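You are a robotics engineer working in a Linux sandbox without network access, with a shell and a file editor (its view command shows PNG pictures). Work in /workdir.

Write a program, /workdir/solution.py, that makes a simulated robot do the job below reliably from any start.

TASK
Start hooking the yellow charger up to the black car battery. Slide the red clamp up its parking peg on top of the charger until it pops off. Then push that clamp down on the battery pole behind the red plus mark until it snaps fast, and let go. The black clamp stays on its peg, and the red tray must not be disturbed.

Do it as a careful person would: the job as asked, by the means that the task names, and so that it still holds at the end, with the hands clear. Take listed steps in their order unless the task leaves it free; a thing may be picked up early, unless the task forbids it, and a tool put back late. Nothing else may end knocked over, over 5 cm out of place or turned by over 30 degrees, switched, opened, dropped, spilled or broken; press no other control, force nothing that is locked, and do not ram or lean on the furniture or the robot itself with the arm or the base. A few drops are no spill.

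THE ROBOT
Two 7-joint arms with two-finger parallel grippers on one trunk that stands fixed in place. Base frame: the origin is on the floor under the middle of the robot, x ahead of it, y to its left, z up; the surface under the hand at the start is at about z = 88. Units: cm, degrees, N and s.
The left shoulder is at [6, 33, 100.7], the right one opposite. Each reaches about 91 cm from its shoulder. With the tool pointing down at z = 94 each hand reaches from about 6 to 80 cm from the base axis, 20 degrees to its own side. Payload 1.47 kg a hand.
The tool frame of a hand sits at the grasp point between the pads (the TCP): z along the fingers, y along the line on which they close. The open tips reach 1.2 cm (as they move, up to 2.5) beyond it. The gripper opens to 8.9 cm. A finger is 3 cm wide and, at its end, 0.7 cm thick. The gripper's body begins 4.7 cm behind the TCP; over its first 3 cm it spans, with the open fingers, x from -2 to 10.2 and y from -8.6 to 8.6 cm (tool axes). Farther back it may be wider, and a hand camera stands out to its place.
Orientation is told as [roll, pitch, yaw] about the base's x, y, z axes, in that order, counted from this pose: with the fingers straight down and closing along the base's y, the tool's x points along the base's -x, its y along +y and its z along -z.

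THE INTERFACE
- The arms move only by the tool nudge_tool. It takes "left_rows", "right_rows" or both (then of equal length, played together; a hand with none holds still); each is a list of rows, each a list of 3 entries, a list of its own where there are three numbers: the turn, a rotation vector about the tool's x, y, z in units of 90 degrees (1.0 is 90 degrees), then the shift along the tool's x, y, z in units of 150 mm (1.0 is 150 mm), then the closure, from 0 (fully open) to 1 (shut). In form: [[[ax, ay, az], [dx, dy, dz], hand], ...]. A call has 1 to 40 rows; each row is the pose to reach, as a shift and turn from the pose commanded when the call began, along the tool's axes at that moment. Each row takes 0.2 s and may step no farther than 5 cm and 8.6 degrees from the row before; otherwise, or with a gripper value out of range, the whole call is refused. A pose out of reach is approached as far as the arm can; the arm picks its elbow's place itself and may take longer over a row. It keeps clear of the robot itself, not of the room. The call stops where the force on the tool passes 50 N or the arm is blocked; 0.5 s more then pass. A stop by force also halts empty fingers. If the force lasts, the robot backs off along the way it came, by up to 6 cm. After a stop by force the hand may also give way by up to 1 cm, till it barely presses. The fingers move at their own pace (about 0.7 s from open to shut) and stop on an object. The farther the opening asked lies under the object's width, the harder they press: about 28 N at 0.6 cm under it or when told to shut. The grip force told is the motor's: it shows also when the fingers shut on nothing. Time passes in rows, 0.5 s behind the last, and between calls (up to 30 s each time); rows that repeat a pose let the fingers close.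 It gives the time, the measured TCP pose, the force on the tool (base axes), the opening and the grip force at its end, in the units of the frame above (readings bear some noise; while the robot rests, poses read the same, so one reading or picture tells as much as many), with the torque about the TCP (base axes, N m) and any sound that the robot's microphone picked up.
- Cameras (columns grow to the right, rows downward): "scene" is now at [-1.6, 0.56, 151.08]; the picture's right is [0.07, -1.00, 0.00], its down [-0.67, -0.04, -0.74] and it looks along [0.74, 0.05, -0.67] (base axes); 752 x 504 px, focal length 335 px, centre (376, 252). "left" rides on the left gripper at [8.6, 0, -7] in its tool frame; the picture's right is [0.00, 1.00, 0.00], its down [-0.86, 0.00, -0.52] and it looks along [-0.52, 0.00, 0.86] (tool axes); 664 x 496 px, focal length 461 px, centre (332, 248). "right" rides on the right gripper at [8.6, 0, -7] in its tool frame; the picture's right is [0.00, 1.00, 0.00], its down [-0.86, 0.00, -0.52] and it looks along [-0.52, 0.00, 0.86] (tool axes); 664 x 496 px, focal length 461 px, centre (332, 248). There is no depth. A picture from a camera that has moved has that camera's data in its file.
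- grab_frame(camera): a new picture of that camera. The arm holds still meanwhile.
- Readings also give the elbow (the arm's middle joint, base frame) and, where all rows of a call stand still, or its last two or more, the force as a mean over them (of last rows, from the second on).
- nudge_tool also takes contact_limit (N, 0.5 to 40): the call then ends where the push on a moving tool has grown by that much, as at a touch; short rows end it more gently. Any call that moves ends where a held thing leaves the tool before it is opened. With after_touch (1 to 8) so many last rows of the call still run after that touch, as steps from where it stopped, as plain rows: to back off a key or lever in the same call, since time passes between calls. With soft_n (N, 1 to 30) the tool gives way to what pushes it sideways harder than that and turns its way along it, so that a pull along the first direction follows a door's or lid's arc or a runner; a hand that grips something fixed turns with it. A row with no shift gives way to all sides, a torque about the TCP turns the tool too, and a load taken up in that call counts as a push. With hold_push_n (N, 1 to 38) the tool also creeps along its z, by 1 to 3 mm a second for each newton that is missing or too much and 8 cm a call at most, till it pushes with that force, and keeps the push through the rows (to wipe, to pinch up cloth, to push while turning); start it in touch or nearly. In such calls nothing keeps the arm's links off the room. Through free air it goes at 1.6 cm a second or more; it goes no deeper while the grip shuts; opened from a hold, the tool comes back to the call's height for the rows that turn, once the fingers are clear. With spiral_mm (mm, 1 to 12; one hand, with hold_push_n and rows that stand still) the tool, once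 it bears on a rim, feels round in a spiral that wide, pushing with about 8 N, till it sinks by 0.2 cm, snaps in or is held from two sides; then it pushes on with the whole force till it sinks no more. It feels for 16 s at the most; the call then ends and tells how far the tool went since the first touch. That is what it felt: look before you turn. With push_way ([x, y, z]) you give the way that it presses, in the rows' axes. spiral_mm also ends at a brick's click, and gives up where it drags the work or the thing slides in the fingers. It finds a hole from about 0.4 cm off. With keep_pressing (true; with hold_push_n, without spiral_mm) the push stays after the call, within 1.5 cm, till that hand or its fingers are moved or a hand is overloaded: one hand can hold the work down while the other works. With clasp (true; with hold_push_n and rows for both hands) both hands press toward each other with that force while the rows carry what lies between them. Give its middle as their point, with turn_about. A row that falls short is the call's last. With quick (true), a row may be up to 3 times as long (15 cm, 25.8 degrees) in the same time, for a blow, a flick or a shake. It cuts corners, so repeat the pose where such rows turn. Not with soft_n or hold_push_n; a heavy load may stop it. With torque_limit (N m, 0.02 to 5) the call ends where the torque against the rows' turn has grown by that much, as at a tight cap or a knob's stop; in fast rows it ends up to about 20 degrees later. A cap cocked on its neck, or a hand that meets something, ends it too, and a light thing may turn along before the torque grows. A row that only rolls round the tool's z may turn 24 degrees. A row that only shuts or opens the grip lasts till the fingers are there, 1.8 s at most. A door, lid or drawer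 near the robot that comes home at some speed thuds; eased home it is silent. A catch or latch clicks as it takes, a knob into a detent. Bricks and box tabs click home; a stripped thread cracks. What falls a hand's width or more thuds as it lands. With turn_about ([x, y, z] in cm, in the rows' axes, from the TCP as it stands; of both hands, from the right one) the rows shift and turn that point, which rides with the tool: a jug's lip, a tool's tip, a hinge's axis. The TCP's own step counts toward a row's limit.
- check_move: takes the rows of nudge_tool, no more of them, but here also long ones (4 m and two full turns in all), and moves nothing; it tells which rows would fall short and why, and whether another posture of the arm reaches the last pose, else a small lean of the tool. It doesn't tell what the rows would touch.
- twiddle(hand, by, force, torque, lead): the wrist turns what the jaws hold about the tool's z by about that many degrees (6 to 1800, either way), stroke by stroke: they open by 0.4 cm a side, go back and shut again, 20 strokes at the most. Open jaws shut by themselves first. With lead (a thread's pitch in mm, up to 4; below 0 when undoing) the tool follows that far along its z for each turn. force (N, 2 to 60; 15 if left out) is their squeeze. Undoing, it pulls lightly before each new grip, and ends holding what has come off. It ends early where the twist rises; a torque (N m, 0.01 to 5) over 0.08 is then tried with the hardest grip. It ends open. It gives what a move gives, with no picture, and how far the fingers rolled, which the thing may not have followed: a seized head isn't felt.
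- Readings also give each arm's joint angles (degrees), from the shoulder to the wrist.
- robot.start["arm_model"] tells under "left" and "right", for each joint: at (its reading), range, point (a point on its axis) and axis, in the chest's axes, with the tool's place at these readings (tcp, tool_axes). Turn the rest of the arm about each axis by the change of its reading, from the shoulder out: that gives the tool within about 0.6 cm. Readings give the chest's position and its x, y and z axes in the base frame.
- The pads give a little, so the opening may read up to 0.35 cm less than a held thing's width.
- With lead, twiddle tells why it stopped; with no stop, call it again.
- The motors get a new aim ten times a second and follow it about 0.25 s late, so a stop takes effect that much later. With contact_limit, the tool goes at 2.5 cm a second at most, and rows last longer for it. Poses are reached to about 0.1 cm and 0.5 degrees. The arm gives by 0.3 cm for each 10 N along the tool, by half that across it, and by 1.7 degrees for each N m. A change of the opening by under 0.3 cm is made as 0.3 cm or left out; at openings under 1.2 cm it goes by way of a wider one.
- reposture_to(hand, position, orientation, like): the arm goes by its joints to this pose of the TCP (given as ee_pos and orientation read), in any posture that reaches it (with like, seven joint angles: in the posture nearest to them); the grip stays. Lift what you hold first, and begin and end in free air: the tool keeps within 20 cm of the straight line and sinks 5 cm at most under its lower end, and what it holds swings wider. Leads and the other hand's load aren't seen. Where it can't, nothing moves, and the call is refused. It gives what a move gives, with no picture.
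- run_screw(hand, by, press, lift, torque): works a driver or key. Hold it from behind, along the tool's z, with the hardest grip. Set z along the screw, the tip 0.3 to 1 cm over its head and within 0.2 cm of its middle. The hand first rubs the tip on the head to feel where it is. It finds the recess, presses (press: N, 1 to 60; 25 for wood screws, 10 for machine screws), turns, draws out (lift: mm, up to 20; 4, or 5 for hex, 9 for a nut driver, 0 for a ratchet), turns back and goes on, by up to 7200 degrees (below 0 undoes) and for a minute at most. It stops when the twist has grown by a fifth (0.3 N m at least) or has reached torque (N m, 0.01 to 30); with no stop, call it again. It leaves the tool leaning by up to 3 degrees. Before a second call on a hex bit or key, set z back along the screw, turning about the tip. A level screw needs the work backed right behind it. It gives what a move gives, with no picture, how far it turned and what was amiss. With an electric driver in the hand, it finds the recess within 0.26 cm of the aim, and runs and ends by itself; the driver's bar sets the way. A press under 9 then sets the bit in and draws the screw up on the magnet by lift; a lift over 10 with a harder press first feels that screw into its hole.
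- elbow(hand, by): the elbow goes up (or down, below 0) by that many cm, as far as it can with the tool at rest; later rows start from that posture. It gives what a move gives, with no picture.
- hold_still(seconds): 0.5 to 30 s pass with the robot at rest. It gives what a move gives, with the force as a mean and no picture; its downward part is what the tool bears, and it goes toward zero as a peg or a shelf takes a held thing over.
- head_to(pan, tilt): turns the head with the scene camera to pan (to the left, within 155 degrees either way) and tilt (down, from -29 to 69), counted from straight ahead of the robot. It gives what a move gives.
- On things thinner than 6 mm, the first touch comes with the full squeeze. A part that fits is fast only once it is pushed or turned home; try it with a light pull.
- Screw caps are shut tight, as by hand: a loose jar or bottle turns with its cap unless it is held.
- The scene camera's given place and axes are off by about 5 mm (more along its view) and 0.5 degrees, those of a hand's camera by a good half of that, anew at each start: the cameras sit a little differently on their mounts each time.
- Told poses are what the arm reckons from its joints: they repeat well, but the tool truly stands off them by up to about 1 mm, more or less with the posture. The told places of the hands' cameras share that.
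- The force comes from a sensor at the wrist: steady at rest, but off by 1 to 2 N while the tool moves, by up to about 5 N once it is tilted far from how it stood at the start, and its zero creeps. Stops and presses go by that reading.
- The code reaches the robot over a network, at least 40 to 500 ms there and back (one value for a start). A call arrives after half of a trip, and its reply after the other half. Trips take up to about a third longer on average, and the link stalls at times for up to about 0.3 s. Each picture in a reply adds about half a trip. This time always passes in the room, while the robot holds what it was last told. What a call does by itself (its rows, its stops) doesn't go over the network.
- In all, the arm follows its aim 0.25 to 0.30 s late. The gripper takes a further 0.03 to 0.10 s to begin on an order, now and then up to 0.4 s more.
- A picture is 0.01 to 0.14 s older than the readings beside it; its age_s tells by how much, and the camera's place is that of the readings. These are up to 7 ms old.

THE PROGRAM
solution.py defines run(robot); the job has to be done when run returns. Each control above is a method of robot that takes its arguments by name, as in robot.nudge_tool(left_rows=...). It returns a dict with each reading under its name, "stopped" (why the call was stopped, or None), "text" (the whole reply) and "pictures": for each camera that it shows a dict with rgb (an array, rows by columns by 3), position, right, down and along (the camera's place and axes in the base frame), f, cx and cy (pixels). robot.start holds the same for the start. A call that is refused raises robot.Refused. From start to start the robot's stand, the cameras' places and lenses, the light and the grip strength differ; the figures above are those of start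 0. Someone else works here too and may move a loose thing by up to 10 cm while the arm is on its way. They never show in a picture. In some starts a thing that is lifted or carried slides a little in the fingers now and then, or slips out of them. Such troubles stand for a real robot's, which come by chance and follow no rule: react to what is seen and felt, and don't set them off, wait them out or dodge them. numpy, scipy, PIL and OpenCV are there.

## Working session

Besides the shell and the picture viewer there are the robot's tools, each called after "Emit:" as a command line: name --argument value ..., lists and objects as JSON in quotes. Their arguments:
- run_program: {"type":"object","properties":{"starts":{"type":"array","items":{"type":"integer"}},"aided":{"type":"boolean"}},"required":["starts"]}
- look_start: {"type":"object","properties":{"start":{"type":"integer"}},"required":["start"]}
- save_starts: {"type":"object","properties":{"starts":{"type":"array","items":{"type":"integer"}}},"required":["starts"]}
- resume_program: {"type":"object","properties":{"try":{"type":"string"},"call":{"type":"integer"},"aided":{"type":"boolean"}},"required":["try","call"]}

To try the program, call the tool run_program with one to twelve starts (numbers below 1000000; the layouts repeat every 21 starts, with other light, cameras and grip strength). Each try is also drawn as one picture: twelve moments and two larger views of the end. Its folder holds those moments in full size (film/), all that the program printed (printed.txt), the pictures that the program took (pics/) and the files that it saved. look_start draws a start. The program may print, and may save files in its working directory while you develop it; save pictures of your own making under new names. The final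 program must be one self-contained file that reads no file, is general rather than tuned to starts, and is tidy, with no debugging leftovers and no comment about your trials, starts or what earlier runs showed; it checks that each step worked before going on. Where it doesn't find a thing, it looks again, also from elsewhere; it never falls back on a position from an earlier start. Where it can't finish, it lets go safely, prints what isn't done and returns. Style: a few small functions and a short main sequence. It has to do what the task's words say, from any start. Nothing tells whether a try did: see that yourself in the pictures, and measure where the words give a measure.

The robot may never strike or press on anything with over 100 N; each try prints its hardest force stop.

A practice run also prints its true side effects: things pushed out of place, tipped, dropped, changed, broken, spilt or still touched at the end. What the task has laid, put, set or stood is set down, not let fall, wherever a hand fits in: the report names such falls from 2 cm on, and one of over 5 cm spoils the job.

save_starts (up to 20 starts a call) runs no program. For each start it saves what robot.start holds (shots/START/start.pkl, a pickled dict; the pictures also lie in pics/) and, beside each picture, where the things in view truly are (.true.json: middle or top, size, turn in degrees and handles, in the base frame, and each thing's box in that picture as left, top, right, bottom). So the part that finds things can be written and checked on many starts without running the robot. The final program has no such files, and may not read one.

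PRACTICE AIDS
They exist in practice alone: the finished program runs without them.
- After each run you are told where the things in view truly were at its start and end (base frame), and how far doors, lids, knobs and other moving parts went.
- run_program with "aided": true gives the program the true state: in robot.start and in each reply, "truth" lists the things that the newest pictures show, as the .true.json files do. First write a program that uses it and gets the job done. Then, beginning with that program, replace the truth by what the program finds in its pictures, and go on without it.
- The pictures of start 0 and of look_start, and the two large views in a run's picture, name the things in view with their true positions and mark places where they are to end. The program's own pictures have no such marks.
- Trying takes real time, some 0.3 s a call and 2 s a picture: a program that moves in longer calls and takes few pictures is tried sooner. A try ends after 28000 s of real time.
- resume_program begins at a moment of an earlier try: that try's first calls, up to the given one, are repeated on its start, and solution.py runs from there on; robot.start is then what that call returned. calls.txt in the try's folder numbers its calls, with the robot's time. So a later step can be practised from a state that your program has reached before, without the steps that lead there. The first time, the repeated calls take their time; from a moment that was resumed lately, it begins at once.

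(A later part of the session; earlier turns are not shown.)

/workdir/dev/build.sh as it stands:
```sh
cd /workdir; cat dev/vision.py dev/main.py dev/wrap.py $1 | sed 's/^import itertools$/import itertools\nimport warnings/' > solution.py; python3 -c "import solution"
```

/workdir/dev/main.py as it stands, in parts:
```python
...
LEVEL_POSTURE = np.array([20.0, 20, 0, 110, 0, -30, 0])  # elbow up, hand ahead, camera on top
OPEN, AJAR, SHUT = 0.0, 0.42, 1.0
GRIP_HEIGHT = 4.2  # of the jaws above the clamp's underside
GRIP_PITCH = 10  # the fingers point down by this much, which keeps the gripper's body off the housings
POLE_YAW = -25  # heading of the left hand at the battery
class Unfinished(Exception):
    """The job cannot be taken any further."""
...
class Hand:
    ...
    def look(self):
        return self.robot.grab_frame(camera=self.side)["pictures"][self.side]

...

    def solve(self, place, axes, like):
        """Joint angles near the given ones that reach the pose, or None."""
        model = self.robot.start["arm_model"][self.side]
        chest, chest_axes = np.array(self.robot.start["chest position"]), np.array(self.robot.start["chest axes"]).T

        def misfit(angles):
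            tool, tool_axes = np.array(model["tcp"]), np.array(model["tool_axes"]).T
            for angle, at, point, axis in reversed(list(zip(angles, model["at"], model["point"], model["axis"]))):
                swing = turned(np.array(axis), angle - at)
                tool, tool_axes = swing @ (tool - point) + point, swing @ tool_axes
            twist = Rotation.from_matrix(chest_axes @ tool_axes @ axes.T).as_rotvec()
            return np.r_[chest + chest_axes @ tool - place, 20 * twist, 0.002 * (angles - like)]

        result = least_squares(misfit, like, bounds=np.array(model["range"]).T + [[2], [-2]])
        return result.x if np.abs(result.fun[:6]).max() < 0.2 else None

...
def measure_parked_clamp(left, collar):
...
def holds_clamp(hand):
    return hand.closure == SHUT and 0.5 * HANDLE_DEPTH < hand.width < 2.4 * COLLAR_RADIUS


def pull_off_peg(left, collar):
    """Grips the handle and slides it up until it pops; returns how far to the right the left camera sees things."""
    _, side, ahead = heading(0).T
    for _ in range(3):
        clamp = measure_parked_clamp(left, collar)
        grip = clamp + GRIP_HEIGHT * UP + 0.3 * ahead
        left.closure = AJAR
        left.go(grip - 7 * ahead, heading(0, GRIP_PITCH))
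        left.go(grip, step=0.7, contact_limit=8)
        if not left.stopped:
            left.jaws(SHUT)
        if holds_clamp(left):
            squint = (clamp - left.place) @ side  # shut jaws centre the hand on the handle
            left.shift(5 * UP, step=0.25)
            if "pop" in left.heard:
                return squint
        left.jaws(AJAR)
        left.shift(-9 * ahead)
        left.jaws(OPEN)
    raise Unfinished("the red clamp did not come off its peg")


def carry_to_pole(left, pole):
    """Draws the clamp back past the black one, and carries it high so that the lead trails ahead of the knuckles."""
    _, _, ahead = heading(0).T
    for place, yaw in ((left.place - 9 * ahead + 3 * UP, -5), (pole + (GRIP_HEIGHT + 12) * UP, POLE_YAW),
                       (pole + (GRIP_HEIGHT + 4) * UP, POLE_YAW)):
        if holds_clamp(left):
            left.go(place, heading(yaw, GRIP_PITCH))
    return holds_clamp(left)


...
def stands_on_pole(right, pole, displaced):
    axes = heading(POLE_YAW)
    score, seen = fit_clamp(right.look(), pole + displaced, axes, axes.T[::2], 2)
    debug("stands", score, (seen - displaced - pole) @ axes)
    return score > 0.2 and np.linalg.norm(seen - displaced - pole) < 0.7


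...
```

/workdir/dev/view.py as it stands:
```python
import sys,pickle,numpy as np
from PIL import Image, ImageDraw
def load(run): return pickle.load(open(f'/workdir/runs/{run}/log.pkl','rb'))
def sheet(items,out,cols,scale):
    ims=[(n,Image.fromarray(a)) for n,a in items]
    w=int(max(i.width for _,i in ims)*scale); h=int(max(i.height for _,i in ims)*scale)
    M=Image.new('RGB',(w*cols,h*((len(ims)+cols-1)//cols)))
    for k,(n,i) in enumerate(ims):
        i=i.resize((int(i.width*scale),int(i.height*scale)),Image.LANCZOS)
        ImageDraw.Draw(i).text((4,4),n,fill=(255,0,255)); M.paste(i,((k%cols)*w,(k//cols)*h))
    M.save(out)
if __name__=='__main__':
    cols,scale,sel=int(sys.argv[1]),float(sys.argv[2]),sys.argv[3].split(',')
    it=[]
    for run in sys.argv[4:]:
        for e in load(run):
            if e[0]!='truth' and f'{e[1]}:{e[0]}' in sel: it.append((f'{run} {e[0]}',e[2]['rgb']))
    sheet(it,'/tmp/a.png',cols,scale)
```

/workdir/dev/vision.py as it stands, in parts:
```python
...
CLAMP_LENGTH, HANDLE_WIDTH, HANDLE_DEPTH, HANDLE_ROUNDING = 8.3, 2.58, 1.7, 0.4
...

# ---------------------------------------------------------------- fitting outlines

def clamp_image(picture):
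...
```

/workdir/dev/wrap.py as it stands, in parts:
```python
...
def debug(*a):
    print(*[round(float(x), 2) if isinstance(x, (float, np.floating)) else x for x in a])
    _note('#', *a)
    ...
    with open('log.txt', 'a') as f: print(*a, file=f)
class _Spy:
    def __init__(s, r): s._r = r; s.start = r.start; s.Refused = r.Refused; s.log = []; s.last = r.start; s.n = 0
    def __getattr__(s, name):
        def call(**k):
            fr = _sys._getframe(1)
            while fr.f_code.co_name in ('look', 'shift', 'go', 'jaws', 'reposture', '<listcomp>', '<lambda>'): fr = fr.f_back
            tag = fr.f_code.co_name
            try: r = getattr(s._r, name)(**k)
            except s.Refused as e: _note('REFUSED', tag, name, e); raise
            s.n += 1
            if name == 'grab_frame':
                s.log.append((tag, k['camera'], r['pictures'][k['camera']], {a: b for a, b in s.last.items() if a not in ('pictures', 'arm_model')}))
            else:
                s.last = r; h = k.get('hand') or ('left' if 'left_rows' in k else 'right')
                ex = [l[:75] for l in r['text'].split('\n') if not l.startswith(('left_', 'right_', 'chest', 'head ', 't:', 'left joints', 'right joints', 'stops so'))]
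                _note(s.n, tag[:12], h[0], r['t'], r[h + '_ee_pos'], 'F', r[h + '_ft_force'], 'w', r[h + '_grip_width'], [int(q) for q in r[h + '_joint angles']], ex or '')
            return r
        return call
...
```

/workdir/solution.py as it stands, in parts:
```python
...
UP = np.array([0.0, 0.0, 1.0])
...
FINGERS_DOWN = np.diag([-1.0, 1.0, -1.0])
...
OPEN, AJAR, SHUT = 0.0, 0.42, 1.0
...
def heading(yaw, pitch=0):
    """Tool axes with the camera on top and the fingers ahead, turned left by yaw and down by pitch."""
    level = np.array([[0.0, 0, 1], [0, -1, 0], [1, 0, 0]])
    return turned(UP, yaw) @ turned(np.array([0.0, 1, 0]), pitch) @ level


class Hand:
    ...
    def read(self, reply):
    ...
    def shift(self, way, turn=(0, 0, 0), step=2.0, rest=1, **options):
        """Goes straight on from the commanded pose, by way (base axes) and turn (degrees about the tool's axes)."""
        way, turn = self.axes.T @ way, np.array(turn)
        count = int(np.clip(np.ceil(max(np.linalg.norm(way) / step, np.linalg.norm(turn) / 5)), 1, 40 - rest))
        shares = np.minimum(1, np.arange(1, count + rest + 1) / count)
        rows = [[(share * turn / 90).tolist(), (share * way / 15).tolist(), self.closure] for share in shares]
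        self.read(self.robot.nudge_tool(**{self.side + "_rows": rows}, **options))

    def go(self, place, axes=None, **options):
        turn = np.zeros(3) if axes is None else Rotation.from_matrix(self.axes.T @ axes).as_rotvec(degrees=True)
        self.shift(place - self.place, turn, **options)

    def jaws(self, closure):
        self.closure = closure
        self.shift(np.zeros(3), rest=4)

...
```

```bash
cd /workdir; cut -c1-150 runs/008_start12/log.txt; echo; cut -c1-150 runs/009_start7/log.txt
```

```text
1 hook_up l 35.1 [84.36, 16.83, 113.8] F [0.2, 0.6, 1.1] w 3.89 [32, 41, -16, 74, 60, -19, -44] 
2 hook_up l 36.8 [84.36, 16.83, 113.8] F [0.1, 0.8, 0.9] w 3.59 [32, 41, -16, 74, 60, -19, -44] 
3 hook_up l 38.6 [84.36, 16.83, 113.8] F [-0.1, 0.8, 1.1] w 3.29 [32, 41, -16, 74, 60, -19, -44] 
4 hook_up l 40.3 [84.36, 16.83, 113.8] F [0.4, 0.9, 1.0] w 3.0 [32, 41, -16, 74, 60, -19, -44] 
5 hook_up l 42.0 [84.35, 16.87, 113.8] F [0.0, 2.2, 1.0] w 2.74 [32, 41, -16, 74, 60, -19, -44] 
6 hook_up l 43.8 [84.37, 16.84, 113.76] F [0.0, 0.6, 1.1] w 2.55 [32, 41, -17, 74, 61, -19, -44] ['heard: pop']
7 hook_up l 45.5 [84.37, 16.85, 113.78] F [0.1, 0.4, 1.1] w 2.55 [32, 41, -17, 74, 61, -19, -44] 
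8 hook_up l 47.2 [84.37, 16.85, 113.76] F [0.0, 0.6, 1.1] w 2.55 [32, 41, -17, 74, 61, -19, -44] 
9 hook_up l 48.9 [84.37, 16.85, 113.77] F [-0.2, 0.5, 0.8] w 2.55 [32, 41, -17, 74, 61, -19, -44] 
10 hook_up l 50.4 [84.36, 16.91, 114.04] F [-0.1, 2.5, 0.0] w 2.55 [33, 41, -19, 73, 62, -18, -45] 
11 hook_up l 52.0 [84.37, 16.88, 114.25] F [0.1, 0.5, 0.0] w 2.55 [33, 41, -18, 73, 62, -18, -45] 
12 hook_up l 53.5 [84.4, 16.83, 114.56] F [0.3, 0.2, 0.3] w 2.55 [34, 41, -20, 73, 63, -17, -45] 
13 hook_up l 55.0 [84.41, 16.87, 114.75] F [0.1, 0.7, -0.1] w 2.55 [35, 41, -21, 72, 64, -17, -45] 
14 hook_up l 56.5 [84.39, 16.84, 115.07] F [0.4, 0.4, -0.2] w 2.55 [36, 41, -23, 72, 65, -16, -45] 
15 hook_up l 58.1 [84.41, 16.89, 115.26] F [0.2, 0.4, 0.0] w 2.55 [37, 41, -25, 72, 66, -15, -45] 
16 hook_up l 59.6 [84.38, 16.88, 115.56] F [0.3, 0.6, -0.1] w 2.55 [38, 42, -27, 72, 66, -14, -45] 
17 hook_up l 61.1 [84.41, 16.86, 115.87] F [0.0, 0.7, -0.2] w 2.55 [39, 42, -29, 72, 67, -13, -44] 
18 hook_up l 62.6 [84.33, 16.87, 116.03] F [0.1, 0.7, 0.0] w 2.55 [40, 42, -30, 72, 67, -13, -44] 
19 hook_up l 64.2 [84.38, 16.85, 116.31] F [0.1, 0.5, 0.0] w 2.55 [41, 42, -32, 72, 68, -11, -43] 
20 hook_up l 65.7 [84.41, 16.85, 116.53] F [0.2, 0.5, -0.3] w 2.55 [42, 43, -34, 72, 68, -11, -42] 
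21 hook_up l 67.2 [84.41, 16.87, 116.82] F [0.2, 0.9, 0.2] w 2.55 [43, 43, -36, 71, 68, -10, -41] 
22 hook_up l 68.8 [84.42, 16.84, 117.1] F [0.1, 0.9, -0.2] w 2.55 [44, 43, -38, 71, 68, -9, -40] 
23 hook_up l 70.3 [84.45, 16.89, 117.33] F [0.1, 0.5, -0.1] w 2.55 [44, 43, -38, 71, 68, -8, -40] 

1 hook_up l 32.4 [84.83, 16.72, 113.38] F [0.6, 1.1, -1.9] w 3.87 [31, 42, -16, 72, 61, -19, -44] 
2 hook_up l 34.1 [84.83, 16.72, 113.38] F [0.4, 0.8, -2.2] w 3.61 [32, 42, -16, 72, 61, -19, -44] 
3 hook_up l 35.9 [84.83, 16.72, 113.38] F [0.4, 1.1, -2.1] w 3.28 [32, 42, -16, 72, 61, -19, -44] 
4 hook_up l 37.6 [84.84, 16.75, 113.38] F [0.5, 2.0, -2.0] w 2.99 [31, 42, -16, 72, 61, -19, -44] 
5 hook_up l 39.2 [84.85, 16.93, 113.38] F [-1.3, 4.1, -2.5] w 2.68 [32, 42, -17, 72, 61, -19, -45] 
6 hook_up l 40.9 [84.84, 16.63, 113.32] F [0.2, 0.7, -1.6] w 2.55 [33, 42, -18, 72, 62, -18, -45] ['heard: pop']
7 hook_up l 42.6 [84.84, 16.63, 113.32] F [0.3, 0.5, -1.8] w 2.55 [33, 42, -18, 72, 62, -18, -45] 
8 hook_up l 44.3 [84.84, 16.63, 113.32] F [0.4, 0.6, -1.7] w 2.55 [33, 42, -18, 72, 62, -18, -45] 
9 hook_up l 46.0 [84.81, 16.71, 113.31] F [0.5, 0.9, -1.7] w 2.55 [32, 42, -17, 72, 62, -19, -45] 
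10 hook_up l 47.5 [84.82, 16.7, 113.56] F [0.4, 0.9, -2.7] w 2.55 [32, 42, -17, 72, 62, -19, -45] 
11 hook_up l 48.9 [84.85, 16.74, 113.8] F [0.4, 1.1, -2.9] w 2.55 [33, 42, -19, 71, 63, -18, -45] 
12 hook_up l 50.4 [84.88, 16.7, 114.06] F [0.4, 0.6, -2.5] w 2.55 [34, 42, -20, 71, 64, -17, -45] 
13 hook_up l 51.9 [84.85, 16.69, 114.34] F [0.5, 0.3, -2.2] w 2.55 [35, 43, -22, 71, 65, -16, -45] 
14 hook_up l 53.4 [84.9, 16.65, 114.62] F [0.2, 0.6, -3.2] w 2.55 [36, 43, -24, 70, 66, -15, -45] 
15 hook_up l 54.9 [84.91, 16.68, 114.83] F [-0.1, 0.8, -3.0] w 2.55 [37, 43, -26, 70, 67, -15, -45] 
16 hook_up l 56.3 [84.9, 16.64, 115.12] F [0.2, 0.5, -2.8] w 2.55 [38, 43, -28, 70, 67, -14, -44] 
17 hook_up l 57.8 [84.89, 16.63, 115.29] F [-0.1, 0.8, -2.9] w 2.55 [39, 44, -30, 70, 68, -13, -44] 
18 hook_up l 59.3 [84.9, 16.69, 115.59] F [0.4, 0.5, -3.2] w 2.55 [40, 44, -31, 70, 68, -12, -43] 
19 hook_up l 60.7 [84.89, 16.65, 115.81] F [0.3, 1.1, -3.0] w 2.55 [41, 44, -33, 70, 68, -11, -43] 
20 hook_up l 62.2 [84.88, 16.7, 116.12] F [0.4, 0.9, -3.4] w 2.55 [42, 44, -35, 70, 69, -10, -42] 
21 hook_up l 63.7 [84.91, 16.72, 116.37] F [0.1, 0.9, -2.8] w 2.55 [42, 45, -36, 70, 69, -10, -41] 
22 hook_up l 65.2 [84.92, 16.67, 116.59] F [0.2, 1.2, -3.2] w 2.55 [43, 45, -38, 70, 68, -9, -40] 
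23 hook_up l 66.7 [84.85, 16.71, 116.92] F [-0.1, 0.6, -2.8] w 2.55 [44, 45, -39, 70, 68, -8, -39] 
```

```bash
cd /workdir; cat > dev/t_ori.py <<'EOF'
import sys,pickle,numpy as np,glob,json
from scipy.spatial.transform import Rotation
for f in ['runs/007_start7/calls.txt']: print(open(f).read()[:300])
EOF
ls runs/006_start7 runs/008_start12; grep -n -i -E "pop|grip" runs/006_start7/printed.txt | head; sed -n 1,60p runs/006_start7/log.txt 2>/dev/null | cut -c1-170 | grep -n -B4 -A1 pop; grep -n "GRIP_PITCH\|def take\|def pull" runs/006_start7/solution.py
```

```text
runs/006_start7:
calls.txt
film
film.png
log.pkl
log.txt
pics
printed.txt
solution.py

runs/008_start12:
calls.txt
film
film.png
log.pkl
log.txt
printed.txt
solution.py
3:['heard: pop']
8-| t 22.4 [68.63, 20.04, 118.05] F [0.0, 1.0, -1.6] w 8.89 [30, 10, -8, 122, 31, -46, -20] 
9-move [ 75.6  17.  113.2] | t 24.1 [75.57, 17.0, 113.23] F [0.2, 1.2, -1.4] w 5.28 [29, 28, -8, 105, 30, -46, -17] 
10-move [ 84.9  17.  113.2] | t 26.6 [84.92, 17.01, 113.08] F [0.3, 1.0, -1.9] w 5.28 [26, 45, -12, 78, 32, -34, -19] 
11-move [ 84.92  17.01 113.08] | t 28.7 [84.9, 16.99, 113.08] F [0.0, 1.4, -1.7] w 2.55 [26, 45, -12, 78, 32, -34, -19] 
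12:move [ 84.9   16.99 115.08] | t 31.2 [84.91, 16.96, 115.09] F [0.4, 1.2, -2.7] w 2.55 [27, 43, -13, 77, 34, -31, -21] ['heard: pop']
13-move [ 84.9  17.  117.2] | t 32.2 [84.91, 16.95, 117.25] F [-0.2, 0.8, -3.2] w 2.55 [29, 42, -15, 75, 37, -29, -22] 
```

```bash
cd /workdir; grep -n "heading\|pitch\|PITCH" runs/006_start7/solution.py | head -20; python3 - <<'EOF'
import re
s=open('dev/wrap.py').read()
s=s.replace("""'w', r[h + '_grip_width'], [int(q) for q in r[h + '_joint angles']], ex or '')""","""'w', r[h + '_grip_width'], _ypr(r[h + '_orientation']), 'T', r[h + '_ft_torque'], 'q6', int(r[h + '_joint angles'][5]), ex or '')""")
s=s.replace("class _Spy:","""def _ypr(o):
    R = Rotation.from_euler('xyz', o, degrees=True).as_matrix() @ FINGERS_DOWN @ heading(0).T
    return np.round(Rotation.from_matrix(R).as_euler('ZYX', degrees=True), 1).tolist()
class _Spy:""")
open('dev/wrap.py','w').write(s)
EOF
cat > dev/x1.py <<'EOF'

def hook_up(left, right):
    left.closure = AJAR
    left.shift(0*UP)
    left.go(np.array([84.9, 17.0, 113.2]), heading(0, 10), step=0.3)
    left.go(np.array([84.9, 17.0, 113.2]), heading(0, 10), step=0.3)
    for w in (3.3, 2.8, 2.45):
        left.jaws(float(1 - w / 8.9))
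    left.jaws(SHUT)
    for _ in range(8):
        if 'pop' in left.heard: break
        left.shift(0.2 * UP, step=0.1)
EOF
sh dev/build.sh dev/x1.py
```

```text
(no output)
```

Emit:
resume_program --try "007_start12" --call 19

```text
start 12: the program ran to its end; ended at 47 s after 9 calls; force stops 0; side effects: booster plus is still touched; picture: runs/010_start12/film.png
truly, at the start (base frame, cm): plus clamp peg middle [84.6, 17.0, 108.0], turned -90.0 degrees; battery plus pole middle [73.6, -16.0, 106.5], turned -90.0 degrees; minus clamp middle [84.6, 9.0, 113.3], turned -90.0 degrees; parts tray middle [47.6, 37.0, 89.5], turned -86.0 degrees
truly, at the end (base frame, cm): plus clamp peg middle [84.6, 17.0, 108.0], turned -90.0 degrees; battery plus pole middle [73.6, -16.0, 106.5], turned -90.0 degrees; minus clamp middle [84.6, 9.0, 113.3], turned -90.0 degrees; parts tray middle [47.6, 37.0, 89.5], turned -86.0 degrees; plus clamp middle [84.6, 16.9, 113.7], turned -90.0 degrees; plus lead middle [80.4, 2.1, 113.2]; minus lead middle [87.1, -3.1, 112.9]; charger mode switch middle [73.0, 29.0, 97.5], turned to 0.0 degrees (shut 0.0, open 120.0); load test key middle [72.7, 11.0, 94.2], slid to -0.0 (shut 0.0, open 0.4)
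truly, parts that move: charger mode switch turns from 0 (shut) to 120 (open) degrees: 0 at the start, 0 to 0 on the way, 0 at the end; load test key slides from 0 (shut) to 4 (open) mm: -0 at the start, -0 to -0 on the way, -0 at the end
The red clamp is fast on the plus pole.
```

Emit:
resume_program --try "007_start7" --call 19

```text
start 7: the program ran to its end; ended at 46 s after 10 calls; force stops 0; side effects: booster plus is still touched; picture: runs/011_start7/film.png
truly, at the start (base frame, cm): battery plus pole middle [73.6, -16.0, 106.5], turned -90.0 degrees; minus clamp middle [84.6, 9.0, 113.3], turned -90.0 degrees; parts tray middle [47.6, 37.0, 89.5], turned -86.0 degrees
truly, at the end (base frame, cm): plus clamp peg middle [84.6, 17.0, 108.0], turned -90.0 degrees; battery plus pole middle [73.6, -16.0, 106.5], turned -90.0 degrees; minus clamp middle [84.6, 9.0, 113.3], turned -90.0 degrees; parts tray middle [47.6, 37.0, 89.5], turned -86.0 degrees; plus clamp middle [84.6, 16.9, 114.1], turned -90.0 degrees; plus lead middle [80.4, 2.2, 113.3]; minus lead middle [87.1, -3.1, 112.9]; charger mode switch middle [73.0, 29.0, 97.5], turned to 0.0 degrees (shut 0.0, open 120.0); load test key middle [72.7, 11.0, 94.2], slid to -0.0 (shut 0.0, open 0.4)
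truly, parts that move: charger mode switch turns from 0 (shut) to 120 (open) degrees: 0 at the start, 0 to 0 on the way, 0 at the end; load test key slides from 0 (shut) to 4 (open) mm: -0 at the start, -0 to -0 on the way, -0 at the end
The red clamp is fast on the plus pole.
```

```bash
cd /workdir; cut -c1-170 runs/010_start12/log.txt; echo; cut -c1-170 runs/011_start7/log.txt
```

```text
1 hook_up l 34.3 [84.36, 16.84, 113.81] F [0.3, 0.7, 1.1] w 5.22 [0.1, 10.0, 0.0] T [-0.01, 0.19, -0.09] q6 -19 
2 hook_up l 35.9 [84.89, 17.02, 113.12] F [0.3, 0.6, 0.9] w 5.22 [0.0, 10.0, 0.0] T [-0.01, 0.15, -0.08] q6 -20 
3 hook_up l 37.0 [84.89, 17.02, 113.26] F [0.1, 0.8, 0.9] w 5.22 [0.1, 10.0, 0.0] T [-0.01, 0.14, -0.11] q6 -19 
4 hook_up l 38.9 [84.89, 17.03, 113.26] F [0.2, 0.5, 0.6] w 3.29 [0.0, 10.0, 0.0] T [-0.01, 0.12, -0.07] q6 -19 
5 hook_up l 40.6 [84.89, 17.03, 113.26] F [0.1, 0.6, 0.7] w 2.81 [0.0, 10.0, 0.0] T [-0.01, 0.11, -0.09] q6 -19 
6 hook_up l 42.4 [84.88, 16.99, 113.26] F [0.1, -0.3, 0.9] w 2.55 [0.1, 10.0, 0.0] T [-0.02, 0.15, -0.1] q6 -19 
7 hook_up l 44.3 [84.88, 16.99, 113.26] F [0.0, 0.2, 0.9] w 2.55 [-0.0, 10.0, 0.0] T [0.0, 0.14, -0.08] q6 -19 
8 hook_up l 45.6 [84.88, 16.98, 113.26] F [-2.3, 2.0, -3.2] w 2.55 [0.0, 10.0, 0.0] T [-0.02, 0.07, -0.15] q6 -19 
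9 hook_up l 47.1 [84.89, 16.93, 113.67] F [0.1, 0.6, -0.2] w 2.55 [-0.0, 9.9, -0.0] T [0.0, 0.11, -0.1] q6 -18 ['heard: pop']

1 hook_up l 31.6 [84.83, 16.73, 113.37] F [0.5, 0.9, -2.0] w 5.19 [-0.1, 10.0, 0.1] T [-0.02, -0.32, -0.06] q6 -19 
2 hook_up l 32.9 [84.89, 16.96, 113.18] F [0.5, 0.7, -1.8] w 5.19 [-0.1, 10.0, 0.1] T [-0.02, -0.28, -0.04] q6 -20 
3 hook_up l 34.0 [84.94, 16.95, 113.2] F [0.1, 1.3, -1.9] w 5.19 [0.4, 10.0, 0.1] T [-0.03, -0.32, -0.12] q6 -19 
4 hook_up l 36.1 [84.94, 16.97, 113.2] F [0.2, 1.1, -2.0] w 3.28 [0.4, 9.9, -0.4] T [-0.03, -0.34, -0.08] q6 -19 
5 hook_up l 37.9 [84.94, 16.97, 113.2] F [0.1, 0.9, -2.3] w 2.79 [0.4, 9.9, -0.4] T [-0.02, -0.39, -0.05] q6 -19 
6 hook_up l 39.6 [84.94, 17.0, 113.2] F [-0.1, 1.9, -2.1] w 2.55 [0.3, 9.9, -0.4] T [0.0, -0.34, -0.09] q6 -19 
7 hook_up l 41.5 [84.93, 17.0, 113.2] F [-0.2, 1.6, -1.9] w 2.55 [0.4, 9.9, -0.3] T [-0.02, -0.32, -0.1] q6 -19 
8 hook_up l 42.8 [84.94, 17.0, 113.2] F [-2.4, 2.8, -5.3] w 2.55 [0.3, 9.9, -0.3] T [-0.03, -0.44, -0.14] q6 -19 
9 hook_up l 44.2 [84.94, 17.0, 113.2] F [-4.3, 3.4, -6.6] w 2.55 [0.3, 9.9, -0.3] T [-0.04, -0.43, -0.13] q6 -19 
10 hook_up l 46.3 [84.95, 16.94, 114.01] F [0.3, 1.4, -2.5] w 2.55 [0.3, 9.9, -0.3] T [-0.03, -0.3, -0.14] q6 -17 ['heard: pop']
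```

```bash
cd /workdir; cat > dev/x1.py <<'EOF'

def hook_up(left, right):
    left.closure = AJAR
    for dx, dy, dz in [(0,0,0),(-.5,0,0),(0,0,.6),(-.5,0,.6),(0,.1,0),(0,-.1,0),(0,.2,0),(0,.3,0),(0,-.2,0),(0,-.3,0)]:
        left.go(np.array([84.9+dx, 17.0+dy, 113.2+dz]), heading(0, 10), step=0.3)
        left.go(np.array([84.9+dx, 17.0+dy, 113.2+dz]), heading(0, 10), step=0.3)
        debug('case', dx, dy, dz)
        for c in (0.65, 1 - 2.45 / 8.9, SHUT, 0.65, AJAR):
            left.jaws(c)
            if 'pop' in left.heard: return
EOF
sh dev/build.sh dev/x1.py
```

```text
(no output)
```

Emit:
resume_program --try "007_start12" --call 19

```text
start 12: the program ran to its end; ended at 43 s after 5 calls; force stops 0; side effects: booster plus is still touched; picture: runs/012_start12/film.png
truly, at the start (base frame, cm): plus clamp peg middle [84.6, 17.0, 108.0], turned -90.0 degrees; battery plus pole middle [73.6, -16.0, 106.5], turned -90.0 degrees; minus clamp middle [84.6, 9.0, 113.3], turned -90.0 degrees; parts tray middle [47.6, 37.0, 89.5], turned -86.0 degrees
truly, at the end (base frame, cm): plus clamp peg middle [84.6, 17.0, 108.0], turned -90.0 degrees; battery plus pole middle [73.6, -16.0, 106.5], turned -90.0 degrees; minus clamp middle [84.6, 9.0, 113.3], turned -90.0 degrees; parts tray middle [47.6, 37.0, 89.5], turned -86.0 degrees; plus clamp middle [84.6, 17.1, 113.3], turned -90.0 degrees; plus lead middle [80.4, 2.2, 113.0]; minus lead middle [87.1, -3.1, 112.9]; charger mode switch middle [73.0, 29.0, 97.5], turned to 0.0 degrees (shut 0.0, open 120.0); load test key middle [72.7, 11.0, 94.2], slid to -0.0 (shut 0.0, open 0.4)
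truly, parts that move: charger mode switch turns from 0 (shut) to 120 (open) degrees: 0 at the start, 0 to 0 on the way, 0 at the end; load test key slides from 0 (shut) to 4 (open) mm: -0 at the start, -0 to -0 on the way, -0 at the end
case 0 0 0
The red clamp is fast on the plus pole.
```

Emit:
resume_program --try "007_start7" --call 19

```text
start 7: the program ran to its end; ended at 144 s after 67 calls; force stops 0; side effects: booster plus is still touched; picture: runs/013_start7/film.png
truly, at the start (base frame, cm): battery plus pole middle [73.6, -16.0, 106.5], turned -90.0 degrees; minus clamp middle [84.6, 9.0, 113.3], turned -90.0 degrees; parts tray middle [47.6, 37.0, 89.5], turned -86.0 degrees
truly, at the end (base frame, cm): plus clamp peg middle [84.6, 17.0, 108.0], turned -90.0 degrees; battery plus pole middle [73.6, -16.0, 106.5], turned -90.0 degrees; minus clamp middle [84.6, 9.0, 113.3], turned -90.0 degrees; parts tray middle [47.6, 37.0, 89.5], turned -86.0 degrees; plus clamp middle [84.6, 16.7, 113.3], turned -91.0 degrees; plus lead middle [80.4, 2.0, 113.0]; minus lead middle [87.1, -3.1, 112.9]; charger mode switch middle [73.0, 29.0, 97.5], turned to 0.0 degrees (shut 0.0, open 120.0); load test key middle [72.7, 11.0, 94.2], slid to -0.0 (shut 0.0, open 0.4)
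truly, parts that move: charger mode switch turns from 0 (shut) to 120 (open) degrees: 0 at the start, 0 to 0 on the way, 0 at the end; load test key slides from 0 (shut) to 4 (open) mm: -0 at the start, -0 to -0 on the way, -0 at the end
case 0 0 0
case -0.5 0 0
case 0 0 0.6
case -0.5 0 0.6
case 0 0.1 0
case 0 -0.1 0
case 0 0.2 0
case 0 0.3 0
case 0 -0.2 0
case 0 -0.3 0
The red clamp is fast on the plus pole.
```

```bash
cd /workdir; cut -c1-150 runs/012_start12/log.txt | grep -v "w 5\.\|w 3\."; echo; cut -c1-150 runs/013_start7/log.txt | grep -v "w 5\.\|w 3\."; tail -n 2 runs/012_start12/log.txt runs/013_start7/log.txt
```

```text
# case 0 0 0
4 hook_up l 40.5 [84.91, 16.99, 113.25] F [1.5, -1.8, 2.2] w 2.55 [-0.0, 9.9, -0.0] T [-0.01, 0.16, -0.08] q6 -19 
5 hook_up l 42.4 [84.89, 17.1, 113.2] F [0.2, 1.5, 2.7] w 2.55 [0.0, 9.9, 0.0] T [0.02, 0.18, -0.09] q6 -20 ['heard: pop']

# case 0 0 0
4 hook_up l 36.6 [84.88, 17.0, 113.2] F [0.1, 0.6, -1.9] w 2.55 [0.3, 9.9, -0.4] T [0.0, -0.33, -0.13] q6 -20 
5 hook_up l 38.5 [84.88, 17.0, 113.2] F [-0.2, 1.4, -2.0] w 2.55 [0.2, 9.9, -0.3] T [-0.02, -0.33, -0.16] q6 -20 
# case -0.5 0 0
11 hook_up l 48.5 [84.4, 17.0, 113.22] F [0.2, 0.8, -1.8] w 2.55 [-0.2, 10.0, 0.1] T [-0.02, -0.3, -0.06] q6 -21 
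12 hook_up l 50.2 [84.4, 17.0, 113.22] F [0.1, 1.1, -1.9] w 2.55 [-0.2, 10.0, 0.1] T [-0.02, -0.31, -0.08] q6 -21 
# case 0 0 0.6
18 hook_up l 60.5 [84.89, 16.98, 113.76] F [0.1, 1.0, -1.7] w 2.55 [0.2, 9.9, -0.3] T [-0.01, -0.3, -0.05] q6 -18 
19 hook_up l 62.2 [84.9, 16.98, 113.76] F [-0.1, 1.3, -1.8] w 2.55 [0.1, 9.9, -0.3] T [0.01, -0.31, -0.08] q6 -18 
# case -0.5 0 0.6
25 hook_up l 72.3 [84.39, 16.97, 113.8] F [0.3, 0.6, -1.8] w 2.55 [-0.1, 10.0, -0.1] T [-0.02, -0.29, -0.03] q6 -19 
26 hook_up l 74.0 [84.39, 16.97, 113.8] F [0.1, 0.7, -2.0] w 2.55 [-0.1, 10.0, -0.1] T [-0.02, -0.33, -0.05] q6 -19 
# case 0 0.1 0
32 hook_up l 84.2 [84.87, 17.0, 113.29] F [0.4, -0.4, -1.8] w 2.55 [0.3, 10.0, -0.1] T [-0.02, -0.31, -0.05] q6 -19 
33 hook_up l 86.2 [84.86, 17.0, 113.29] F [1.6, -1.5, -1.6] w 2.55 [0.3, 10.0, -0.1] T [-0.01, -0.3, -0.04] q6 -19 
# case 0 -0.1 0
39 hook_up l 96.3 [84.85, 16.97, 113.22] F [-0.3, 3.5, -2.1] w 2.55 [0.4, 10.0, -0.1] T [0.01, -0.32, -0.04] q6 -19 
40 hook_up l 98.1 [84.85, 16.97, 113.22] F [-1.2, 3.7, -2.0] w 2.55 [0.1, 10.0, -0.1] T [0.0, -0.34, -0.12] q6 -19 
# case 0 0.2 0
46 hook_up l 108.0 [84.85, 16.97, 113.21] F [-0.7, -1.2, -2.0] w 2.55 [-0.0, 10.0, -0.1] T [-0.03, -0.3, -0.13] q6 -20 
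47 hook_up l 109.9 [84.85, 16.97, 113.21] F [0.1, -2.8, -1.6] w 2.55 [-0.1, 10.0, -0.1] T [0.02, -0.34, -0.03] q6 -20 
# case 0 0.3 0
53 hook_up l 119.7 [84.86, 16.99, 113.23] F [-0.2, -2.2, -2.0] w 2.55 [0.1, 10.1, 0.1] T [-0.01, -0.39, -0.16] q6 -19 
54 hook_up l 121.3 [84.86, 16.99, 113.23] F [0.0, -2.4, -1.7] w 2.55 [0.1, 10.1, 0.1] T [-0.01, -0.33, -0.13] q6 -19 
# case 0 -0.2 0
60 hook_up l 131.6 [84.9, 16.98, 113.15] F [-2.2, 4.1, -2.1] w 2.55 [0.1, 9.6, 0.2] T [-0.03, -0.33, -0.1] q6 -20 
61 hook_up l 133.3 [84.9, 16.98, 113.15] F [-2.5, 4.0, -1.9] w 2.55 [0.1, 9.6, 0.2] T [-0.04, -0.32, -0.1] q6 -20 
# case 0 -0.3 0
67 hook_up l 143.6 [84.98, 16.74, 113.19] F [0.2, 1.1, -2.1] w 2.55 [0.0, 9.7, 0.1] T [0.01, -0.37, -0.06] q6 -20 ['heard: pop']
==> runs/012_start12/log.txt <==
4 hook_up l 40.5 [84.91, 16.99, 113.25] F [1.5, -1.8, 2.2] w 2.55 [-0.0, 9.9, -0.0] T [-0.01, 0.16, -0.08] q6 -19 
5 hook_up l 42.4 [84.89, 17.1, 113.2] F [0.2, 1.5, 2.7] w 2.55 [0.0, 9.9, 0.0] T [0.02, 0.18, -0.09] q6 -20 ['heard: pop']

==> runs/013_start7/log.txt <==
66 hook_up l 141.5 [84.94, 16.75, 113.23] F [0.3, 0.9, -1.6] w 3.17 [0.2, 9.8, 0.1] T [-0.04, -0.28, -0.06] q6 -19 
67 hook_up l 143.6 [84.98, 16.74, 113.19] F [0.2, 1.1, -2.1] w 2.55 [0.0, 9.7, 0.1] T [0.01, -0.37, -0.06] q6 -20 ['heard: pop']
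```

```bash
cd /workdir; cat > dev/x1.py <<'EOF'

def hook_up(left, right):
    left.closure = AJAR
    for dx, dy, dz in [(0,0,0),(0,.1,0),(0,-.1,0),(0,.2,0),(0,-.2,0),(0,.3,0),(0,-.3,0)]:
        left.go(np.array([84.9+dx, 17.0+dy, 113.2+dz]), heading(0, 10), step=0.3)
        left.go(np.array([84.9+dx, 17.0+dy, 113.2+dz]), heading(0, 10), step=0.3)
        debug('case', dx, dy, dz)
        ws = [3.4]*2+[3.1]*3+[2.78]*4+[2.45]*5+[2.1]*2+[1.7]*2+[0]*2
        left.read(left.robot.nudge_tool(left_rows=[[[0,0,0],[0,0,0],1-w/8.9] for w in ws], soft_n=1))
        if 'pop' in left.heard: return
        left.jaws(AJAR)
EOF
sh dev/build.sh dev/x1.py
```

```text
(no output)
```

Emit:
resume_program --try "007_start12" --call 19

```text
start 12: the program ran to its end; ended at 90 s after 23 calls; force stops 0; side effects: booster plus is still touched; picture: runs/014_start12/film.png
truly, at the start (base frame, cm): plus clamp peg middle [84.6, 17.0, 108.0], turned -90.0 degrees; battery plus pole middle [73.6, -16.0, 106.5], turned -90.0 degrees; minus clamp middle [84.6, 9.0, 113.3], turned -90.0 degrees; parts tray middle [47.6, 37.0, 89.5], turned -86.0 degrees
truly, at the end (base frame, cm): plus clamp peg middle [84.6, 17.0, 108.0], turned -90.0 degrees; battery plus pole middle [73.6, -16.0, 106.5], turned -90.0 degrees; minus clamp middle [84.6, 9.0, 113.3], turned -90.0 degrees; parts tray middle [47.6, 37.0, 89.5], turned -86.0 degrees; plus clamp middle [84.7, 17.1, 113.3], turned -90.0 degrees; plus lead middle [80.5, 2.2, 113.0]; minus lead middle [87.1, -3.1, 112.9]; charger mode switch middle [73.0, 29.0, 97.5], turned to 0.0 degrees (shut 0.0, open 120.0); load test key middle [72.7, 11.0, 94.2], slid to -0.0 (shut 0.0, open 0.4)
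truly, parts that move: charger mode switch turns from 0 (shut) to 120 (open) degrees: 0 at the start, 0 to 0 on the way, 0 at the end; load test key slides from 0 (shut) to 4 (open) mm: -0 at the start, -0 to -0 on the way, -0 at the end
case 0 0 0
case 0 0.1 0
case 0 -0.1 0
case 0 0.2 0
case 0 -0.2 0
case 0 0.3 0
The red clamp is fast on the plus pole.
```

```bash
cd /workdir; cut -c1-190 runs/014_start12/log.txt
```

```text
1 hook_up l 34.7 [84.92, 17.02, 113.16] F [0.1, 0.4, 0.7] w 5.22 [0.1, 10.0, 0.0] T [0.0, 0.12, -0.04] q6 -19 
2 hook_up l 35.8 [84.91, 17.02, 113.25] F [0.1, 0.5, 0.8] w 5.22 [0.1, 10.0, 0.0] T [-0.01, 0.12, -0.06] q6 -19 
# case 0 0 0
3 hook_up l 41.1 [84.91, 16.98, 113.25] F [-0.1, 0.6, 0.9] w 2.55 [-0.0, 10.0, 0.0] T [-0.01, 0.14, -0.1] q6 -19 
4 hook_up l 43.1 [84.91, 16.98, 113.25] F [0.2, 0.6, 1.0] w 5.14 [-0.0, 10.0, 0.0] T [-0.01, 0.16, -0.08] q6 -19 
5 hook_up l 44.4 [84.87, 17.08, 113.22] F [0.1, 0.7, 0.9] w 5.14 [0.0, 10.0, 0.0] T [-0.01, 0.16, -0.1] q6 -20 
6 hook_up l 45.5 [84.87, 17.07, 113.21] F [0.3, 0.7, 1.2] w 5.14 [-0.0, 10.0, 0.0] T [-0.02, 0.2, -0.09] q6 -20 
# case 0 0.1 0
7 hook_up l 50.6 [84.86, 16.98, 113.23] F [0.2, 0.5, 1.0] w 2.55 [-0.1, 10.0, 0.0] T [-0.01, 0.17, -0.13] q6 -20 
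8 hook_up l 52.8 [84.86, 16.97, 113.23] F [0.3, 0.7, 0.8] w 5.14 [-0.1, 10.0, 0.0] T [-0.01, 0.13, -0.11] q6 -20 
9 hook_up l 54.0 [84.87, 16.88, 113.24] F [-0.1, 0.8, 0.8] w 5.14 [-0.2, 10.0, 0.0] T [-0.02, 0.12, -0.11] q6 -19 
10 hook_up l 55.4 [84.95, 16.88, 113.13] F [0.6, 0.8, 1.0] w 5.14 [0.3, 9.9, -0.0] T [-0.01, 0.17, -0.11] q6 -19 
# case 0 -0.1 0
11 hook_up l 60.5 [84.9, 16.98, 113.14] F [0.1, 0.8, 1.0] w 2.55 [0.4, 9.9, 0.0] T [0.0, 0.16, -0.07] q6 -19 
12 hook_up l 62.4 [84.9, 16.98, 113.14] F [0.4, 0.4, 1.2] w 5.14 [0.4, 9.9, 0.0] T [-0.01, 0.2, -0.05] q6 -19 
13 hook_up l 63.5 [84.93, 17.22, 113.2] F [0.3, 0.5, 0.7] w 5.14 [-0.1, 9.9, 0.0] T [-0.01, 0.12, -0.05] q6 -20 
14 hook_up l 64.7 [84.92, 17.18, 113.21] F [0.0, 0.6, 0.8] w 5.14 [-0.1, 9.9, 0.0] T [-0.01, 0.13, -0.08] q6 -20 
# case 0 0.2 0
15 hook_up l 69.8 [84.92, 16.98, 113.2] F [0.1, 0.6, 1.0] w 2.55 [-0.2, 9.9, -0.0] T [-0.01, 0.16, -0.14] q6 -20 
16 hook_up l 71.7 [84.92, 16.98, 113.2] F [0.1, 0.8, 0.9] w 5.11 [-0.2, 9.9, -0.0] T [-0.01, 0.15, -0.11] q6 -20 
17 hook_up l 73.6 [84.91, 16.88, 113.05] F [0.1, 0.7, 1.0] w 5.14 [-0.2, 10.0, -0.0] T [-0.02, 0.16, -0.1] q6 -20 
18 hook_up l 74.9 [84.89, 16.73, 113.3] F [0.0, 0.8, 0.7] w 5.14 [0.3, 10.4, -0.1] T [-0.03, 0.12, -0.12] q6 -17 
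# case 0 -0.2 0
19 hook_up l 80.2 [84.86, 16.98, 113.28] F [0.1, 1.1, 0.6] w 2.55 [0.5, 10.4, 0.0] T [-0.02, 0.1, -0.11] q6 -17 
20 hook_up l 82.4 [84.86, 16.98, 113.28] F [0.2, 0.8, 0.8] w 5.14 [0.5, 10.4, 0.0] T [-0.02, 0.14, -0.12] q6 -17 
21 hook_up l 83.7 [84.91, 17.29, 113.17] F [0.2, 0.8, 1.0] w 5.14 [-0.1, 9.9, 0.1] T [-0.02, 0.16, -0.11] q6 -20 
22 hook_up l 84.8 [84.82, 17.35, 113.23] F [0.1, 0.8, 0.9] w 5.14 [-0.1, 9.9, -0.4] T [-0.01, 0.15, -0.11] q6 -21 
# case 0 0.3 0
23 hook_up l 89.7 [84.88, 17.1, 113.23] F [0.4, 0.5, 1.0] w 2.55 [-0.2, 10.0, -0.3] T [0.0, 0.17, -0.08] q6 -20 ['heard: pop']
```

```bash
cd /workdir; python3 - <<'EOF'
s=open('dev/vision.py').read()
s=s.replace('''# ---------------------------------------------------------------- fitting outlines
''','''def middle_of_fingers(picture):
    """The column about which the open fingers, low in a hand camera's picture, mirror each other."""
    light = np.log(cv2.GaussianBlur(picture["rgb"].astype(np.float32).max(2), (0, 0), 1.5) + 10)
    slope = np.tanh(8 * np.gradient(light[round(picture["cy"] + 0.2 * picture["f"]):], axis=1))
    slope[:, np.abs(np.arange(slope.shape[1]) - picture["cx"]) < 0.2 * picture["f"]] = 0
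    likeness = -sum(np.convolve(row, row) for row in slope)
    columns = np.arange(len(likeness)) / 2
    near = np.abs(columns - picture["cx"]) < 0.06 * picture["f"]
    return columns[near][likeness[near].argmax()]


# ---------------------------------------------------------------- fitting outlines
''')
open('dev/vision.py','w').write(s)

s=open('dev/main.py').read()
s=s.replace('''OPEN, AJAR, SHUT = 0.0, 0.42, 1.0
''','''OPEN, AJAR, SHUT = 0.0, 0.42, 1.0
FULL_OPENING, FINGER_RANGE = 8.9, 11  # the open jaws' width, and their tips' distance from the hand's camera
''')
s=s.replace('''    def solve(self, place, axes, like):''','''    def grip(self):
        """Shuts the jaws bit by bit while the hand gives way, so that it centres itself on the handle."""
        widths = np.repeat(HANDLE_WIDTH + np.array([0.85, 0.52, 0.2, -0.13, -0.5, -0.9]), [2, 3, 4, 5, 2, 2])
        self.closure = SHUT
        rows = [[[0, 0, 0], [0, 0, 0], closure] for closure in [*(1 - widths / FULL_OPENING).tolist(), SHUT, SHUT]]
        self.read(self.robot.nudge_tool(**{self.side + "_rows": rows}, soft_n=1))

    def solve(self, place, axes, like):''')
a=s.index('def pull_off_peg'); b=s.index('def carry_to_pole')
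s=s[:a]+'''def pull_off_peg(left, collar):
    """Grips the handle and slides it up until it pops; returns how far to the right the left camera sees things."""
    _, side, ahead = heading(0).T
    for _ in range(3):
        clamp = measure_parked_clamp(left, collar)
        picture = left.look()
        squint = (middle_of_fingers(picture) - picture["cx"]) / picture["f"] * FINGER_RANGE
        grip = clamp + GRIP_HEIGHT * UP + 0.3 * ahead - squint * side
        left.closure = AJAR
        left.go(grip - 7 * ahead, heading(0, GRIP_PITCH))
        left.go(grip, step=0.7, contact_limit=5)
        if not left.stopped:
            left.go(grip)
            left.grip()
        if holds_clamp(left):
            debug("squint", squint, (clamp - left.place) @ side)
            squint, free = (clamp - left.place) @ side, left.force
            left.shift(5 * UP, step=0.25)
            if holds_clamp(left) and ("pop" in left.heard or np.linalg.norm(left.force - free) < 4):
                return squint
            left.go(grip, step=0.5, contact_limit=5)
        left.jaws(AJAR)
        left.shift(-9 * ahead)
        left.jaws(OPEN)
    raise Unfinished("the red clamp did not come off its peg")


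'''+s[b:]
s=s.replace('''    return score > 0.2 and np.linalg.norm(seen - displaced - pole) < 0.7''','''    height, _, depth = (seen - displaced - pole) @ axes
    return score > 0.2 and abs(height) < 1.2 and abs(depth) < 0.7''')
open('dev/main.py','w').write(s)
s=open('dev/wrap.py').read()
s=s.replace("'jaws', ","'jaws', 'grip', ")
open('dev/wrap.py','w').write(s)
EOF
sh dev/build.sh; python3 - <<'EOF'
import sys; sys.path.insert(0,'/workdir/dev')
from vision import *
from view import load
for run in ['007_start6','007_start7','007_start8','007_start10','007_start11','007_start12']:
    print(run,[middle_of_fingers(e[2])-332 for e in load(run) if e[1]=='left'])
EOF
```

```text
007_start6 [np.float64(-8.5), np.float64(-8.0), np.float64(-8.5), np.float64(-8.0), np.float64(-8.0), np.float64(-8.0)]
007_start7 [np.float64(-12.0), np.float64(12.0), np.float64(13.0), np.float64(12.5), np.float64(12.5), np.float64(12.5), np.float64(12.5), np.float64(12.5), np.float64(12.0), np.float64(12.5), np.float64(12.5), np.float64(12.0), np.float64(12.5), np.float64(12.5)]
007_start8 [np.float64(1.0), np.float64(1.0), np.float64(1.0), np.float64(1.0), np.float64(1.0), np.float64(1.0)]
007_start10 [np.float64(-6.0), np.float64(-5.5), np.float64(-6.0), np.float64(-6.0), np.float64(-6.0), np.float64(-5.5)]
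007_start11 [np.float64(-5.5), np.float64(-5.0), np.float64(-5.0), np.float64(-5.0), np.float64(-5.0), np.float64(-5.0)]
007_start12 [np.float64(3.0), np.float64(3.0), np.float64(3.0), np.float64(3.0), np.float64(3.0), np.float64(3.0), np.float64(3.0), np.float64(3.0), np.float64(3.0), np.float64(3.0), np.float64(3.0), np.float64(3.0), np.float64(3.0)]
```

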